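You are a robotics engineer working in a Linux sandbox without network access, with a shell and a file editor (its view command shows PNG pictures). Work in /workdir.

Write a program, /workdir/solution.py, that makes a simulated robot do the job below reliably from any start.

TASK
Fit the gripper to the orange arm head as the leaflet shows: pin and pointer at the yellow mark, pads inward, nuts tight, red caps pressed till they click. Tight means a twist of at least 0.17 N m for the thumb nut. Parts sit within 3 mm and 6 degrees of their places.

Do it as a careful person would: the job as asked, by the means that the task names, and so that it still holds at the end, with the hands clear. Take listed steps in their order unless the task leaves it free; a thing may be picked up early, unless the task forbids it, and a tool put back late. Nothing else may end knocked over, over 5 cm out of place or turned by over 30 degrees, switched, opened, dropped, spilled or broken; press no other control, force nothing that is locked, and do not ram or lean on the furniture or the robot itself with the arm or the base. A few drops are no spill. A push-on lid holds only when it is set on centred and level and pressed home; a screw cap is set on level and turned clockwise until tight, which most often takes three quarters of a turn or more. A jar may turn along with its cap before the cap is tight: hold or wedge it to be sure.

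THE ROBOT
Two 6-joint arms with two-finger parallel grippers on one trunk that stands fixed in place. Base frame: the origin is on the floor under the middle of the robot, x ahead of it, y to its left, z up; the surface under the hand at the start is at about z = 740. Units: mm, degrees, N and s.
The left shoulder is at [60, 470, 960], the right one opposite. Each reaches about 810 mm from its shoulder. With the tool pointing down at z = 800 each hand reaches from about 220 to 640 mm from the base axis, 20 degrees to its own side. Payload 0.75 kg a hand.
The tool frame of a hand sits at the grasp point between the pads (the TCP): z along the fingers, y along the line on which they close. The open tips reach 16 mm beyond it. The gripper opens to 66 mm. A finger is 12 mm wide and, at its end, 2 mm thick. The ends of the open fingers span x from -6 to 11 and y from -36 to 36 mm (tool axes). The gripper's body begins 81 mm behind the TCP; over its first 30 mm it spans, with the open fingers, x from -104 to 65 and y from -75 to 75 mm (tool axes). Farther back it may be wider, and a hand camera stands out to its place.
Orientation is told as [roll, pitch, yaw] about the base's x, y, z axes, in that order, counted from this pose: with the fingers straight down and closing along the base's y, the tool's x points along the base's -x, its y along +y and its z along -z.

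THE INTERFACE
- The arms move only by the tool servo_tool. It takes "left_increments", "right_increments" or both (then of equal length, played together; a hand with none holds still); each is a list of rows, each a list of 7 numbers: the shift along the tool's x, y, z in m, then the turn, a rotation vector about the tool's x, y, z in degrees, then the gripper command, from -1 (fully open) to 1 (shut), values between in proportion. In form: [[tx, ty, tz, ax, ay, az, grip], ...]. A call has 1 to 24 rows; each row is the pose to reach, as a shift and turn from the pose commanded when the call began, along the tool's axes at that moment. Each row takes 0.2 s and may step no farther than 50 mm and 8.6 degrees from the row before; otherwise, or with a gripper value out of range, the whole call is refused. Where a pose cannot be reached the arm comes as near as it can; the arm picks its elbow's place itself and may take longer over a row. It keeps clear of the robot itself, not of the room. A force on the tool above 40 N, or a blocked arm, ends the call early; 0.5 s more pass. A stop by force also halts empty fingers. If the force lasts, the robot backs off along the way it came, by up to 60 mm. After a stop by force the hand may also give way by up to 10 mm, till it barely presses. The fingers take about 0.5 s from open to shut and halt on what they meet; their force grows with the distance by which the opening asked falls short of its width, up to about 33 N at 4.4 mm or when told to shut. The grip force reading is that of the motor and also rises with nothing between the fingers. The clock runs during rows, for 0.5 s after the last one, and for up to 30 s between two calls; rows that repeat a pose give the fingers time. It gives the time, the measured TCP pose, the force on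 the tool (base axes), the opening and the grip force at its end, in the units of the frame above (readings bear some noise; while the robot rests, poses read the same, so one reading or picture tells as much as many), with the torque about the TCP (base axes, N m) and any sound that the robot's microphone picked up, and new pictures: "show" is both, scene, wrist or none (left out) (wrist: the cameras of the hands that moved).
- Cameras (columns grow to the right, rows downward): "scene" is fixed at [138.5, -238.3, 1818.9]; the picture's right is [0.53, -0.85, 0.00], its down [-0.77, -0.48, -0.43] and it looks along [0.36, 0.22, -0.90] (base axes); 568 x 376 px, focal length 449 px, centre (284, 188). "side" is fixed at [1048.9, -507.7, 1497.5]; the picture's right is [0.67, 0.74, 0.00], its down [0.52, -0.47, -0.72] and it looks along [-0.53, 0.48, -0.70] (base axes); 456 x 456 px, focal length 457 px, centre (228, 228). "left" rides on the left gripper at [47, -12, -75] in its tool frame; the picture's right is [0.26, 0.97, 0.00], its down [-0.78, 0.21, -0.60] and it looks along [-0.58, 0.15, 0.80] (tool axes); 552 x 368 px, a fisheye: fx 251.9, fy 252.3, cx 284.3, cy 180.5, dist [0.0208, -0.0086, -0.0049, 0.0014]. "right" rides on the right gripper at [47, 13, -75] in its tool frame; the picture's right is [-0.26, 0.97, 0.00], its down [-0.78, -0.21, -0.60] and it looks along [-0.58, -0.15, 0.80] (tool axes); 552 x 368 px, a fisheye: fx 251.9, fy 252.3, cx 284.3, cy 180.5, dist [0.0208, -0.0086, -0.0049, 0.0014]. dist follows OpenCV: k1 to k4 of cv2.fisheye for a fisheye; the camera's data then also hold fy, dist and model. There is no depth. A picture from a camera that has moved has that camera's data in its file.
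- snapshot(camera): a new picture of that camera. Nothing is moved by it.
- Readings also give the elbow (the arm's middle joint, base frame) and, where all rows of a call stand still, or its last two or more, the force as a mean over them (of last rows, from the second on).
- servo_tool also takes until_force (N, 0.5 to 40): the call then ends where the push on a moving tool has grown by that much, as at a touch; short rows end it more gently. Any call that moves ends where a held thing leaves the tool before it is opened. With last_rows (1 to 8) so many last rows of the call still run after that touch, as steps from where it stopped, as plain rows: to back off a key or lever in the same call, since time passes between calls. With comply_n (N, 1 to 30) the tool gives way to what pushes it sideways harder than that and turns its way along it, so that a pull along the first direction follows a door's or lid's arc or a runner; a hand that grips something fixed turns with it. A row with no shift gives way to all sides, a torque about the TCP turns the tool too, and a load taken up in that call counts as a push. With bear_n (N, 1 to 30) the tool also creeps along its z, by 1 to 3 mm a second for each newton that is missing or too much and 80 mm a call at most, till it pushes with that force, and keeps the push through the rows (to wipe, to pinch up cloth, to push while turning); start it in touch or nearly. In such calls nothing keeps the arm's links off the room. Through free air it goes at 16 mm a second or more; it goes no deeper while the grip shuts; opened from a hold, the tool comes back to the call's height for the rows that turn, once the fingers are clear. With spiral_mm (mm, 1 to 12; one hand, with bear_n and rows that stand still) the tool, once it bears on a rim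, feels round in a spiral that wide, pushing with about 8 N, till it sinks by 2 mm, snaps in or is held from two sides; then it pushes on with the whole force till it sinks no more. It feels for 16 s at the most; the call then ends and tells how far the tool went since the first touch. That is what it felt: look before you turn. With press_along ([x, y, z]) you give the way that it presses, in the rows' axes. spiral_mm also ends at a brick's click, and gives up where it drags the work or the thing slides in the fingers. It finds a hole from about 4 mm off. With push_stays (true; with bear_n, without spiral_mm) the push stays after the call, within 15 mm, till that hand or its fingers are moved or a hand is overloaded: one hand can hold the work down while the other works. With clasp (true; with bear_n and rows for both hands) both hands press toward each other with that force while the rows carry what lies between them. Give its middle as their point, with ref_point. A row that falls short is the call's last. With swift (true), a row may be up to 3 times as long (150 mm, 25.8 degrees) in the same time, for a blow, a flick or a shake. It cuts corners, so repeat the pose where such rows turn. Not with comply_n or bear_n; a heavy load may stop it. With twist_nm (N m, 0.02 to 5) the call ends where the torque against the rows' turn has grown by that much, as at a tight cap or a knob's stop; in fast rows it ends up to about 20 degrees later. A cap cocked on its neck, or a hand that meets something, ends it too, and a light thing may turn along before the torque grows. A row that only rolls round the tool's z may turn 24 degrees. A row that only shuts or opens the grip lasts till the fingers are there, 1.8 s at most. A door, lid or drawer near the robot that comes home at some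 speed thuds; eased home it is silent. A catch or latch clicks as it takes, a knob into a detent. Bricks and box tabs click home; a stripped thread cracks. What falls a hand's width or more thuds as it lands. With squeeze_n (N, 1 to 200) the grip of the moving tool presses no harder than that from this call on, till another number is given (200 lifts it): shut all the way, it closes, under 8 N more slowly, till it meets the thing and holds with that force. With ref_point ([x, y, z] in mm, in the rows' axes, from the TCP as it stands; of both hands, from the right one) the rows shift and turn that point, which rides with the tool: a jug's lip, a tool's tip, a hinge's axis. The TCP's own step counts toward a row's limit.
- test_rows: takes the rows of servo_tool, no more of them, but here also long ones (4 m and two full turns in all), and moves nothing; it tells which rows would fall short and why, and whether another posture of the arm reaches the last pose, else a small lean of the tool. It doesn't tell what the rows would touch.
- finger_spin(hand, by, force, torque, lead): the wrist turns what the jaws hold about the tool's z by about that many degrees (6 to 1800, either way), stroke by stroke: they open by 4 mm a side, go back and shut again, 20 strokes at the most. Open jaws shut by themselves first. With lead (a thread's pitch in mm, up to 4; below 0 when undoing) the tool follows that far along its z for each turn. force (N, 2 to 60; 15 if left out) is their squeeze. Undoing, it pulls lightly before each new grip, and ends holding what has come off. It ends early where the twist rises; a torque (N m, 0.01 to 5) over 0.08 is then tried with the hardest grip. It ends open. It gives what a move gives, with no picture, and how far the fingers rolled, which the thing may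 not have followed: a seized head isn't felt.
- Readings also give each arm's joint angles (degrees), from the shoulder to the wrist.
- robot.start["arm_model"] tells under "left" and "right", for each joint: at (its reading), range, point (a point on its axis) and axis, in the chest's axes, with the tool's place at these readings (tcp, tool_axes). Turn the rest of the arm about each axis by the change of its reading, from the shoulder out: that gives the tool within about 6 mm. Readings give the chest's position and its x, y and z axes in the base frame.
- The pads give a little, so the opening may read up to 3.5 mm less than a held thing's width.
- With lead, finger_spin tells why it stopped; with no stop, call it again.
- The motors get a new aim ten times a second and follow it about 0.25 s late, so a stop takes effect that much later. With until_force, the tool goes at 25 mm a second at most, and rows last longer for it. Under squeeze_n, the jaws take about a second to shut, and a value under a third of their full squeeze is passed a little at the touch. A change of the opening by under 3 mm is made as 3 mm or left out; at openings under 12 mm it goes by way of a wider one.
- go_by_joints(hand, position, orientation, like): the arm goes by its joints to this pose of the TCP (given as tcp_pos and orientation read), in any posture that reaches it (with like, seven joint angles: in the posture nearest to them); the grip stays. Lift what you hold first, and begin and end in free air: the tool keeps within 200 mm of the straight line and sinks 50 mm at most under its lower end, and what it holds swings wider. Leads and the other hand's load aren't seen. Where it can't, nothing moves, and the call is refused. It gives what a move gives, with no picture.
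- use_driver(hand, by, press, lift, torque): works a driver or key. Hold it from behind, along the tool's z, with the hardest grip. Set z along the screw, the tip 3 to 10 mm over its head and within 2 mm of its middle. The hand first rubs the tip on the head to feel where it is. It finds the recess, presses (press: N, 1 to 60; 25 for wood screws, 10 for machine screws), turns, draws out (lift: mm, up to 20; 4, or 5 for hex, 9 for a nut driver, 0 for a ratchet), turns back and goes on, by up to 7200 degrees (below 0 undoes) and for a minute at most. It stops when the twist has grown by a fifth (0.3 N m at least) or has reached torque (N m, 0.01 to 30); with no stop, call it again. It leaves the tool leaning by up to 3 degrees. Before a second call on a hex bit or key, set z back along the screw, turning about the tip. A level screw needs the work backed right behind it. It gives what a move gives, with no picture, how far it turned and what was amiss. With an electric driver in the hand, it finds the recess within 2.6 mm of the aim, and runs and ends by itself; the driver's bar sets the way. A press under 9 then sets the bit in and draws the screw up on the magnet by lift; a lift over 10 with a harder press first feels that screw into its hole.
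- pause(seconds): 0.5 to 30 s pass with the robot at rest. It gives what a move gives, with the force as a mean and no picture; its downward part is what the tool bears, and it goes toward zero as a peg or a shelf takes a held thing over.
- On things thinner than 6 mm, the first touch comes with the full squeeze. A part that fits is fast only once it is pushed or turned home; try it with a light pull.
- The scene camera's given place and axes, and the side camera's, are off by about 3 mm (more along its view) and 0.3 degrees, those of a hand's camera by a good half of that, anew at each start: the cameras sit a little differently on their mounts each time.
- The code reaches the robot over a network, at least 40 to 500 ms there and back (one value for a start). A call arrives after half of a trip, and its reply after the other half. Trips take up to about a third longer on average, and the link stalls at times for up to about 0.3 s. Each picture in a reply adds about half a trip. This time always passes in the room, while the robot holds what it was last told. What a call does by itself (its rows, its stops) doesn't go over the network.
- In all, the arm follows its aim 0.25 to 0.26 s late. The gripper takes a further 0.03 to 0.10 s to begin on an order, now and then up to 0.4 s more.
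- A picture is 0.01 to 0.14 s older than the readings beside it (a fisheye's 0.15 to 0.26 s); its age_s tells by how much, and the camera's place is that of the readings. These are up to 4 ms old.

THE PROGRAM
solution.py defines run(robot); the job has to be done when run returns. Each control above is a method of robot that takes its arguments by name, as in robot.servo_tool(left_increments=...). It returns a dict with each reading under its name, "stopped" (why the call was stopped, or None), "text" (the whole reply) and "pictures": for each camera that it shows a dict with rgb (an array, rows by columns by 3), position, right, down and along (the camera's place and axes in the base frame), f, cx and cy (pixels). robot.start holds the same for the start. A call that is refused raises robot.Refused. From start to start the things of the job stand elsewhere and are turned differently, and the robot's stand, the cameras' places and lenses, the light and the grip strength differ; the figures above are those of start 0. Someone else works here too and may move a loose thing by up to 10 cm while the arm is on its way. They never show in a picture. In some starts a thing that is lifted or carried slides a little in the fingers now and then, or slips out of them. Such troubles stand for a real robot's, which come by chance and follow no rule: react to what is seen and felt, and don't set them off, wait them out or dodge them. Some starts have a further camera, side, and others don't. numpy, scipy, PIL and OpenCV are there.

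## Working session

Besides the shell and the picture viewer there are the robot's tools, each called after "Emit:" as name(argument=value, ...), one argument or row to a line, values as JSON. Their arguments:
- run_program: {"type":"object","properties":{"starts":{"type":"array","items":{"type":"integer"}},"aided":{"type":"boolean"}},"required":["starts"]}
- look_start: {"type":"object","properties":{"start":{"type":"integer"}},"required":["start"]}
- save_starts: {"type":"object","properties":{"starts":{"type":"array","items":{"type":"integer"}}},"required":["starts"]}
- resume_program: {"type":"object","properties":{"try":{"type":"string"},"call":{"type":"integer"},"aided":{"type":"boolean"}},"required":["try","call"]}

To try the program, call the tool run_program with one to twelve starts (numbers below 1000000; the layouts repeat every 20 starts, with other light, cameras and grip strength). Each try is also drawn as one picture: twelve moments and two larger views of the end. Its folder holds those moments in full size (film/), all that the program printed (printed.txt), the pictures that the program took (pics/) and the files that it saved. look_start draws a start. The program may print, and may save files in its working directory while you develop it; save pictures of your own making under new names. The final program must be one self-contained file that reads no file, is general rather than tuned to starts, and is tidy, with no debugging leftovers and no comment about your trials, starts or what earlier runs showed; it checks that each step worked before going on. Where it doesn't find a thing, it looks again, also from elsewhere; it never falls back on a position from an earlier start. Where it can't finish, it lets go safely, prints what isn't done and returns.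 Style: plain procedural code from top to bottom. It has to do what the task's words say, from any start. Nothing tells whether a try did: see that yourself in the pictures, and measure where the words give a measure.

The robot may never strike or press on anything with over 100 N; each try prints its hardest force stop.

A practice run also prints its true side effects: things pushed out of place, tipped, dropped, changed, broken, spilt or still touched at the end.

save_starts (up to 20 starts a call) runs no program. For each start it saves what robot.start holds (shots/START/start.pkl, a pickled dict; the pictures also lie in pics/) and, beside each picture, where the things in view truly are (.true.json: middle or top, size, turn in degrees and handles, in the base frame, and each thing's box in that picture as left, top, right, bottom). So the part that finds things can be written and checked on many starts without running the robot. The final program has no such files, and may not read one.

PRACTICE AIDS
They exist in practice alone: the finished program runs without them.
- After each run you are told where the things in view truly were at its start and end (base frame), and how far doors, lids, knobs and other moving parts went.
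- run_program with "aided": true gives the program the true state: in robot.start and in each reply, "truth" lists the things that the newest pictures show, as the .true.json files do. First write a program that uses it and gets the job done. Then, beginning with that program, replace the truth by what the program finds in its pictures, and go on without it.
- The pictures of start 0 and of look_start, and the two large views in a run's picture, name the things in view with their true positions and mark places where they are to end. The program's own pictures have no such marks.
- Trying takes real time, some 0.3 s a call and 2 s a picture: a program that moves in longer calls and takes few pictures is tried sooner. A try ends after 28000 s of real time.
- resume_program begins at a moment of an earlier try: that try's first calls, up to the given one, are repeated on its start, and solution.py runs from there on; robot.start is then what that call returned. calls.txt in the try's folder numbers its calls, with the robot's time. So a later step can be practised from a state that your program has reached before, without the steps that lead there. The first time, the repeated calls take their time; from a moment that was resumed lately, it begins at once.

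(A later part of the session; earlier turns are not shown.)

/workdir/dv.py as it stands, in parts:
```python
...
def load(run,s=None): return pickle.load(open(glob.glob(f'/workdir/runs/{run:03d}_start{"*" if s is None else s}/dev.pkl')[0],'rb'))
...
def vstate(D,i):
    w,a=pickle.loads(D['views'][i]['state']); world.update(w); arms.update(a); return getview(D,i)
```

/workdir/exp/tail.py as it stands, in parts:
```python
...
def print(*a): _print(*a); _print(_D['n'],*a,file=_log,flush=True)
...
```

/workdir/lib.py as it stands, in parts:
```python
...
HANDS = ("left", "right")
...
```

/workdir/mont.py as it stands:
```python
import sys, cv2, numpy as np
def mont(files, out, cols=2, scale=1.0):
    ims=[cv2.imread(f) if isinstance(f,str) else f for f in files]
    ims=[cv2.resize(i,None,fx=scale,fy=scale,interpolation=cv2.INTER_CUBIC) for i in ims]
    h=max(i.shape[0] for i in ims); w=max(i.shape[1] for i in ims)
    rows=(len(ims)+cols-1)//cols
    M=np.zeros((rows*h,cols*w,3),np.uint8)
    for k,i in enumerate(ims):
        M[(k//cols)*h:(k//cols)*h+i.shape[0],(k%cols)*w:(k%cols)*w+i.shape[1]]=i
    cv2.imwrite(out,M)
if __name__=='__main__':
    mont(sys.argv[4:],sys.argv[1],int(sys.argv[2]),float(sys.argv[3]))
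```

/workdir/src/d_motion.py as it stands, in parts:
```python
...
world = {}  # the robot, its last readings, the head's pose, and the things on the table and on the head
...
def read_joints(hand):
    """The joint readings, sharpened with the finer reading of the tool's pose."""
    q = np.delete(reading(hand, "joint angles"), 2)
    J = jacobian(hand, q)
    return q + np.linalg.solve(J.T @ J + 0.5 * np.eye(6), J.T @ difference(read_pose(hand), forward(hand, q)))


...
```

```bash
cd /workdir && cat > s4.py <<'EOF'
from dv import *
Z=[]
for s in (60,61,62,63,64,65,73):
    D=load(21,s); vstate(D,-1); prev=None; pz={}
    for n,(c,k,r) in enumerate(D['calls'],1):
        if 'left_tcp_pos' not in r: continue
        if prev is not None and c=='servo_tool':
          for hand in HANDS:
            rows=k.get(hand+'_increments')
            world['reading']=prev; q0=read_joints(hand); world['reading']=r; q1=read_joints(hand)
            if rows is None: typ='other%d'%pz.get(hand,0); pz[hand]=1
            elif abs(np.array(rows)[:,:6]).max()<1e-9: typ='still%d'%pz.get(hand,0); pz[hand]=1
            else: pz[hand]=0; continue
            Z.append((typ,q1-q0))
        prev=r
for t in sorted({z[0] for z in Z}):
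    A=np.array([z[1] for z in Z if z[0]==t]); print(t,len(A),'rms',np.sqrt((A**2).mean(0)).round(3),'med',np.median(abs(A),0).round(3))
D=load(21,65); vstate(D,-1); Q=[]
for n,(c,k,r) in enumerate(D['calls'],1):
    if 82<=n<=146 and 'left_tcp_pos' in r: world['reading']=r; Q.append(read_joints('left'))
Q=np.array(Q)
for j in (1,2,3,4): print(j,np.sort(Q[:,j]).round(2))
EOF
python s4.py; for s in 61 63 64 65; do grep PUSH runs/021_start$s/log.txt; done
```

```text
other0 25 rms [0.1  0.09 0.14 0.12 0.09 0.14] med [0.07 0.04 0.09 0.08 0.02 0.05]
other1 2146 rms [0.01 0.01 0.01 0.01 0.01 0.01] med [0. 0. 0. 0. 0. 0.]
still0 255 rms [0.19 0.14 0.19 0.15 0.17 0.09] med [0.01 0.02 0.04 0.01 0.03 0.01]
still1 30 rms [0.05 0.12 0.17 0.17 0.28 0.19] med [0.02 0.09 0.15 0.05 0.12 0.03]
1 [44.26 44.26 44.28 44.3  44.3  44.41 44.42 44.45 44.47 44.48 44.5  44.5  44.5  44.52 44.52 44.57 44.68 44.73 44.75 44.76 44.77 44.78 44.78 44.79 44.79 44.87 44.87 44.91 44.91 44.99 45.01 45.03 45.07
 45.09 45.1  45.11 45.12 45.12 45.13 45.17 45.19 45.2  45.2  45.21 45.22 45.25 45.29 45.3  45.36 45.36 45.38 45.4  45.42 45.45 45.48 45.48 45.49 45.49 45.5  45.5  45.59 45.61 45.65 45.84]
2 [54.13 54.33 54.36 54.45 54.54 54.58 54.86 54.9  54.91 55.   55.01 55.01 55.04 55.06 55.09 55.11 55.19 55.22 55.26 55.27 55.28 55.36 55.5  55.59 55.6  55.68 55.7  55.86 55.89 55.92 55.99 56.02 56.08
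 56.08 56.11 56.19 56.2  56.21 56.22 56.25 56.26 56.27 56.34 56.46 56.47 56.47 56.49 56.49 56.51 56.52 56.64 56.67 56.68 56.76 56.84 56.85 56.87 56.88 56.99 57.02 57.53 57.55 57.67 58.09]
3 [5.93 5.95 6.07 6.09 6.09 6.15 6.17 6.18 6.18 6.2  6.2  6.2  6.22 6.23 6.25 6.3  6.31 6.31 6.36 6.38 6.39 6.42 6.44 6.44 6.46 6.47 6.47 6.48 6.48 6.48 6.48 6.49 6.49 6.5  6.5  6.51 6.51 6.52 6.53
 6.53 6.54 6.54 6.55 6.6  6.61 6.63 6.63 6.64 6.64 6.66 6.66 6.67 6.68 6.7  6.71 6.71 6.72 6.73 6.73 6.73 6.74 6.78 6.83 6.92]
4 [67.91 68.2  68.38 68.56 69.02 69.05 69.18 69.24 69.36 69.36 69.52 69.57 69.66 69.66 69.74 69.76 69.77 69.78 69.85 69.89 69.9  69.98 69.98 69.98 70.04 70.05 70.07 70.1  70.11 70.15 70.16 70.22 70.23
 70.25 70.27 70.38 70.43 70.48 70.67 70.67 70.69 70.78 70.79 70.87 70.9  70.94 71.05 71.06 71.06 71.19 71.26 71.26 71.3  71.31 71.32 71.38 71.4  71.46 71.49 71.5  71.55 71.71 71.87 72.16]
 146 PUSH 0 F [-3.4  2.9 -2.2] M [-0.09 -0.06  0.01] dq [ 0.    0.01 -0.05  0.    0.09 -0.  ] z 1.6
 148 PUSH 4 F [-2.   4.1  0.3] M [-0.16 -0.12 -0.01] dq [ 0.04 -0.02  0.04 -0.17  0.35  0.02] z 1.1
 150 PUSH 8 F [-0.8  2.5  3.7] M [-0.15 -0.15  0.01] dq [-0.01  0.06 -0.14  0.03  0.56  0.02] z 1.0
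 152 PUSH 12 F [ 3.1 -3.9  6.8] M [-0.29 -0.22 -0.01] dq [-0.04 -0.34  0.62  0.11  0.2  -0.19] z 1.1
 154 PUSH 16 F [-0.3  1.4 17.6] M [-0.23 -0.07  0.  ] dq [-0.    0.36 -0.33 -0.01  1.06 -0.16] z -1.8
 156 PUSH 20 F [ 13.4 -15.7  15.6] M [-0.24  0.01  0.01] dq [-0.    0.02  0.33 -0.01  0.62 -0.01] z -1.7
 158 PUSH 12 F [ 5.5 -6.4 12.4] M [0.05 0.12 0.01] dq [-0.01  0.31 -0.24  0.03  1.02 -0.08] z -1.8
 160 PUSH 4 F [ 4.9 -5.4  2.2] M [0.08 0.13 0.01] dq [ 0.02  0.08  0.24 -0.09  0.55 -0.06] z -1.6
 162 PUSH 0 F [-4.9  5.8 -3.9] M [0.11 0.04 0.01] dq [ 0.01  0.05  0.13 -0.01  0.39 -0.09] z -0.4
 143 PUSH 0 F [-2.   3.4 -1.8] M [-0.03 -0.07  0.03] dq [-0.02  0.05 -0.14  0.08  0.2  -0.04] z 0.3
 145 PUSH 4 F [ 6.6 -7.8  1. ] M [ 0.07 -0.04  0.01] dq [-0.01 -0.22  0.45  0.03 -0.33  0.03] z 0.0
 147 PUSH 8 F [-3.1  3.7 10.6] M [ 0.02 -0.06  0.04] dq [-0.06  0.   -0.02  0.09  0.11  0.01] z 0.1
 149 PUSH 12 F [ 4.6 -3.8 14.7] M [0.03 0.09 0.01] dq [ 0.01 -0.1   0.2  -0.12 -0.06 -0.04] z 0.1
 151 PUSH 16 F [-2.3  3.5 21.5] M [ 0.   -0.01 -0.03] dq [-0.    0.03 -0.08 -0.17  0.16 -0.05] z 0.2
 153 PUSH 20 F [ 9.8 -9.2 19.9] M [0.06 0.03 0.01] dq [-0.01 -0.23  0.42 -0.12 -0.24  0.05] z 0.2
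 155 PUSH 12 F [-1.7  2.8 16. ] M [-0.02 -0.04 -0.03] dq [ 0.    0.19 -0.37 -0.14  0.45  0.01] z 0.1
 157 PUSH 4 F [ 4.4 -5.4  1.4] M [ 0.05  0.02 -0.02] dq [ 0.01  0.19 -0.36 -0.07  0.4   0.  ] z 0.0
 159 PUSH 0 F [ 4.4 -7.  -1.5] M [0.11 0.04 0.01] dq [-0.03 -0.06  0.12  0.01 -0.11  0.01] z 0.1
 149 PUSH 0 F [ 0.9 -0.8 -1.5] M [-0.02 -0.05  0.  ] dq [ 0.06  0.    0.02 -0.31  0.    0.34] z 6.0
 151 PUSH 4 F [ 4.5 -3.7  0.5] M [-0.19 -0.11  0.02] dq [-0.05 -0.   -0.03  0.23  0.23  0.13] z 5.9
 153 PUSH 8 F [ 9.1 -7.7  5.1] M [-0.24 -0.25  0.  ] dq [-0.03 -0.21  0.37 -0.06  0.09  0.14] z 5.7
 155 PUSH 12 F [ 4.5 -4.  14.2] M [-0.26 -0.24  0.01] dq [-0.05  0.04 -0.16  0.09  0.76  0.06] z 5.1
 157 PUSH 16 F [ 16.3 -17.3  10.1] M [-0.09 -0.17  0.01] dq [-0.01 -0.3   1.01  0.18  1.05 -0.03] z 0.3
 159 PUSH 20 F [ 7.1 -5.8 20.2] M [-0.35 -0.42 -0.07] dq [ 0.03 -0.05  0.33 -0.02  1.97  0.23] z 0.3
 161 PUSH 12 F [ 0.7 -2.2 16.2] M [ 0.15 -0.02  0.07] dq [ 0.02 -0.02  0.46  0.13  1.49  0.12] z -0.0
 163 PUSH 4 F [-1.4  1.6 -0.4] M [0.04 0.02 0.04] dq [-0.02  0.03  0.38  0.52  1.47 -0.34] z -0.0
 165 PUSH 0 F [ 1.2 -0.6 -2.3] M [0.13 0.04 0.02] dq [-0.05 -0.39  0.35  0.4   0.32 -0.35] z 7.4
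 150 PUSH 0 F [ 2.6 -2.8  1.2] M [ 0.1   0.21 -0.04] dq [-0.    0.01 -0.14 -0.    0.14  0.01] z 1.3
 152 PUSH 4 F [0.3 1.7 4. ] M [ 0.01  0.06 -0.05] dq [ 0.03  0.09 -0.11 -0.22  0.17  0.02] z 0.3
 154 PUSH 8 F [ 0.5 -2.7  2.7] M [-0.14 -0.17 -0.06] dq [-0.01 -0.13  0.31 -0.11 -0.11  0.01] z 0.3
 156 PUSH 12 F [-2.1  3.1 15.2] M [ 0.01 -0.02 -0.09] dq [-0.    0.25 -0.11 -0.19  0.25 -0.01] z -1.4
 158 PUSH 16 F [ 7.8 -8.3 12.8] M [ 0.07  0.09 -0.05] dq [ 0.01 -0.3   0.95 -0.17 -0.82  0.  ] z -1.3
 160 PUSH 20 F [-0.2 -0.1 22.5] M [ 0.02 -0.09 -0.07] dq [-0.   -0.02  0.47 -0.2  -0.35  0.02] z -1.6
 162 PUSH 12 F [-1.2  2.1  7.7] M [ 0.02 -0.1  -0.04] dq [-0.    0.29 -0.21 -0.15  0.4   0.08] z -1.3
 164 PUSH 4 F [ 3.4 -5.2 -1.7] M [-0.13 -0.08 -0.03] dq [ 0.03  0.13 -0.02 -0.16  0.26  0.1 ] z -0.7
 166 PUSH 0 F [ 1.7 -1.4 -2.6] M [-0.02 -0.02  0.03] dq [ 0.04 -0.15  0.1  -0.1   0.    0.09] z 1.6
```

```bash
cd /workdir && for s in 60 61 62 63 64 65 67 73; do echo "== $s"; grep -E "PECK nut|STUCK|\[st|\[sh|\[he" runs/021_start$s/log.txt | sed 's/PECK nut//; s/trims \[[^]]*\]//; s/TRUE//g; s/  */ /g' | cut -c1-200 | head -9; done
```

```text
== 60
 162 [st] stopped in row 1 (left hand): the held thing left the tool; the commanded pose is now the measured one
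 291 off [1.2 2.8] z0 2.8 z 0.5 0.5 xy [2.4 3.8] [2.4 3.8] turned z 0.7 xy [3.7 2.7] pulled z 5.5 | 492 82 889 y-67 t1 | 492 84 894 y-67 t0 undone z 11.3
 305 off [-2. 0.9] z0 1.6 z 0.2 0.2 xy [0. 0.7] [0. 0.7] turned z 0.3 xy [0.6 0.4] pulled z 0.6 | 490 80 888 y-70 t0 | 490 80 888 y-70 t0 undone z 7.0
 318 off [-0.6 -1.4] z0 4.2 z 2.3 2.3 xy [1.5 1.2] [1.5 1.2] turned z 2.5 xy [1.4 1.7] pulled z 10.6 | 491 82 890 y-71 t6 | 492 83 898 y-72 t7 undone z 22.5
 332 off [ 0.9 -0.4] z0 2.8 z 2.7 2.7 xy [0.7 0.6] [0.7 0.6] turned z 3.0 xy [0.8 0.3] pulled z 3.3 | 490 80 888 y-71 t0 | 490 80 888 y-71 t0 undone z 8.3
 346 off [0. 0.] z0 3.6 z 3.2 3.2 xy [0.4 1.2] [0.4 1.2] turned z 3.5 xy [1. 0.7] pulled z 3.9 | 490 80 888 y-71 t0 | 490 80 888 y-71 t0 undone z 5.7
== 61
 284 off [1.1 2.8] z0 4.6 z 0.2 0.2 xy [2.5 4.1] [2.5 4.1] turned z 0.5 xy [3.4 3.4] pulled z 3.9 | 492 83 889 y-127 t1 | 491 85 893 y-127 t1 undone z 14.2
 296 [st] stopped in row 1 (right hand): the held thing left the tool; the commanded pose is now the measured one
 298 off [-2. 0.8] z0 2.0 z 2.0 2.0 xy [-0.3 -0.2] [-0.3 -0.2] turned z 3.9 xy [-3.5 -1.9] pulled z 4.5 | 490 80 888 y-129 t0 | 490 80 888 y-129 t0 undone z 61.9
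 313 off [-0.6 -1.4] z0 11.5 z 11.4 11.4 xy [2.4 1.6] [2.4 1.6] turned z 11.9 xy [-1.5 3.6] pulled z 12.1 | 490 80 888 y-144 t0 | 490 80 888 y-144 t0 undone z -31.0
 313 STUCK
 363 off [1.1 2.8] z0 0.7 z 0.1 0.1 xy [2.1 1.7] [2.1 1.7] turned z -1.2 xy [3.4 2.2] pulled z -0.9 | 490 80 888 y156 t0 | 490 80 888 y156 t0 undone z -9.7
 363 STUCK
== 62
 281 off [1.1 2.8] z0 1.3 z -1.0 -1.0 xy [0.8 1.9] [0.8 1.9] turned z -1.1 xy [3. 2.] pulled z -1.0 | 490 80 888 y-158 t0 | 490 80 888 y-158 t0 undone z 2.4
 294 off [-2. 0.8] z0 0.6 z 0.3 0.3 xy [-1.7 3. ] [-1.7 3. ] turned z 0.7 xy [-5.6 2.6] pulled z 13.0 | 481 80 890 y-160 t3 | 480 81 902 y-160 t3 undone z 28.1
 307 off [-0.5 -1.4] z0 1.1 z 0.7 0.7 xy [ 0.8 -0.6] [ 0.8 -0.6] turned z 0.8 xy [-0.1 0.2] pulled z 4.1 | 486 78 890 y-161 t2 | 485 78 893 y-161 t3 undone z 8.4
 320 off [ 0.9 -0.4] z0 1.8 z 1.5 1.5 xy [1.5 1.6] [1.5 1.6] turned z 1.6 xy [0.8 0.9] pulled z 6.2 | 487 78 890 y-161 t4 | 485 79 895 y-160 t4 undone z 8.3
 333 off [0. 0.] z0 3.3 z 1.8 1.8 xy [0.9 1.9] [0.9 1.9] turned z 1.9 xy [1.5 1.1] pulled z 6.5 | 486 78 890 y-160 t3 | 486 78 894 y-160 t3 undone z 15.6
== 63
 276 off [1.2 2.8] z0 0.9 z -0.9 -0.9 xy [1.4 4.6] [1.4 4.6] turned z -0.5 xy [2. 3.1] pulled z 6.0 | 440 134 889 y16 t1 | 440 135 896 y16 t0 undone z 12.8
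 290 off [-2. 0.9] z0 2.2 z -0.1 -0.1 xy [-1.3 1.9] [-1.3 1.9] turned z -0.1 xy [1.7 0.7] pulled z 0.2 | 440 130 888 y19 t0 | 440 130 888 y19 t0 undone z 10.3
 304 off [-0.6 -1.4] z0 2.5 z 1.5 1.5 xy [ 0.3 -0.4] [ 0.3 -0.4] turned z 2.2 xy [-0.5 0.5] pulled z 4.5 | 436 129 890 y19 t6 | 435 129 892 y18 t7 undone z 10.3
 317 off [ 0.9 -0.4] z0 4.2 z 2.4 2.4 xy [1.2 1.1] [1.2 1.1] turned z 3.3 xy [1.4 1.1] pulled z 6.4 | 437 129 890 y19 t6 | 437 129 893 y18 t6 undone z 13.5
 330 off [0. 0.] z0 4.2 z 3.3 3.3 xy [0.1 2.6] [0.1 2.6] turned z 3.9 xy [1. 2.] pulled z 8.6 | 436 130 890 y19 t4 | 436 131 894 y19 t4 undone z 18.3
== 64
 285 off [1.2 2.8] z0 0.4 z 0.3 0.3 xy [0.8 2.2] [0.8 2.2] turned z 0.6 xy [3. 1.7] pulled z 6.1 | 491 80 889 y46 t6 | 490 83 895 y47 t5 undone z 15.0
 298 off [-2. 0.9] z0 1.6 z 1.5 1.5 xy [-1.6 0.9] [-1.6 0.9] turned z 2.1 xy [-4.6 2.5] pulled z 10.5 | 483 81 891 y47 t9 | 483 83 899 y48 t9 undone z 34.5
 311 off [-0.6 -1.4] z0 2.4 z 2.4 2.4 xy [-0.5 -1.3] [-0.5 -1.3] turned z 2.5 xy [-4.5 -0.9] pulled z 12.7 | 483 78 891 y47 t10 | 483 80 901 y47 t10 undone z 24.9
 325 off [ 0.9 -0.4] z0 2.7 z 2.2 2.2 xy [2.6 1.1] [2.6 1.1] turned z 2.5 xy [2.3 0.4] pulled z 5.0 | 489 79 890 y47 t9 | 489 78 893 y46 t9 undone z 9.4
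 339 off [0. 0.] z0 3.0 z 2.7 2.7 xy [0.4 1.9] [0.4 1.9] turned z 2.7 xy [1.2 1. ] pulled z 3.1 | 490 80 888 y18 t0 | 490 80 888 y18 t0 undone z 8.0
== 65
 279 off [3. 0.1] z0 1.4 z 0.3 0.3 xy [ 3.8 -0.9] [ 3.8 -0.9] turned z 0.4 xy [ 3.5 -1.3] pulled z 6.7 | 443 129 889 y40 t0 | 445 128 896 y40 t0 undone z 14.9
 292 off [-0.1 2.2] z0 1.7 z -0.1 -0.1 xy [0.1 0.1] [0.1 0.1] turned z -0.1 xy [0.1 0.2] pulled z 0.9 | 440 130 888 y38 t0 | 440 130 888 y38 t0 undone z 7.0
 306 off [-1.5 -0. ] z0 2.1 z 0.8 0.8 xy [-0.5 0.3] [-0.5 0.3] turned z 0.5 xy [-0.3 0.3] pulled z 1.5 | 440 130 888 y39 t0 | 440 130 888 y39 t0 undone z 9.7
 319 off [ 0. -1.] z0 2.8 z 1.4 1.4 xy [-0.1 -0.1] [-0.1 -0.1] turned z 1.4 xy [-0.1 0.3] pulled z 1.8 | 440 130 888 y39 t0 | 440 130 888 y39 t0 undone z 6.7
 332 off [0. 0.] z0 1.7 z 1.6 1.6 xy [-0.2 0.2] [-0.2 0.2] turned z 1.5 xy [-0. 0.1] pulled z 2.1 | 440 130 888 y39 t0 | 440 130 888 y39 t0 undone z 8.5
== 67
 287 off [1.2 2.8] z0 0.4 z 0.6 0.6 xy [1.7 4.6] [1.7 4.6] turned z 0.6 xy [2.6 2.8] pulled z 3.0 | 491 32 890 y-42 t1 | 490 33 892 y-42 t1 undone z 6.5
 300 [st] stopped in row 6 (right hand): the held thing left the tool; the commanded pose is now the measured one
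 301 off [-2. 0.9] z0 1.7 z 1.6 1.6 xy [-0.3 0.2] [-0.3 0.2] turned z 2.9 xy [-2.1 -1.5] pulled z 3.8 | 490 30 888 y-39 t0 | 490 30 888 y-40 t0 undone z 46.6
 315 off [-0.6 -1.4] z0 12.3 z 12.1 12.1 xy [2. 1.1] [2. 1.1] turned z 12.3 xy [ 1.3 -2.1] pulled z 12.5 | 490 30 888 y-51 t0 | 490 30 888 y-51 t0 undone z 12.8
 323 [st] stopped in row 4 (right hand): the force on the tool passed its limit at 45 N (the readings are from after the
 328 off [ 0.9 -0.4] z0 12.7 z 12.5 12.5 xy [4. 4.4] [4. 4.4] turned z 16.5 xy [2.8 3.8] pulled z 38.6 | 490 30 888 y-51 t0 | 490 30 888 y-51 t0 undone z 79.0
 343 off [0. 0.] z0 12.4 z 12.3 12.3 xy [3.8 1.9] [3.8 1.9] turned z 12.3 xy [6.6 0.6] pulled z 12.4 | 490 30 888 y-49 t0 | 490 30 888 y-49 t0 undone z 13.0
 372 [st] stopped in row 4 (right hand): the force on the tool passed its limit at 44 N (the readings are from after the
 379 off [1.2 2.8] z0 12.3 z 12.1 12.1 xy [4.4 5.8] [4.4 5.8] turned z 12.1 xy [4.1 1.7] pulled z 15.2 | 490 30 888 y-49 t0 | 490 30 888 y-49 t0 undone z 24.0
== 73
 293 off [1.2 2.8] z0 3.4 z 0.1 0.1 xy [2.6 4.8] [2.6 4.8] turned z 0.0 xy [3.8 2.4] pulled z 1.8 | 542 32 889 y-10 t1 | 542 33 891 y-10 t1 undone z 15.4
 307 off [-2. 0.9] z0 3.1 z 0.9 0.9 xy [0.1 1.2] [0.1 1.2] turned z 1.0 xy [0.9 0.6] pulled z 1.5 | 540 30 888 y-10 t0 | 540 30 888 y-10 t0 undone z 34.3
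 321 off [-0.6 -1.4] z0 3.5 z 1.7 1.7 xy [0.4 0.5] [0.4 0.5] turned z 1.7 xy [0.8 0.4] pulled z 2.2 | 540 30 888 y-11 t0 | 540 30 888 y-11 t0 undone z 23.1
 335 off [ 0.9 -0.4] z0 2.7 z 2.5 2.5 xy [0.5 0.7] [0.5 0.7] turned z 2.5 xy [0.8 0.4] pulled z 3.0 | 540 30 888 y-10 t0 | 540 30 888 y-10 t0 undone z 24.0
 349 off [0. 0.] z0 3.3 z 3.1 3.1 xy [0.4 1.2] [0.4 1.2] turned z 3.2 xy [0.6 0.2] pulled z 3.5 | 540 30 888 y-10 t0 | 540 30 888 y-11 t0 undone z 27.1
```

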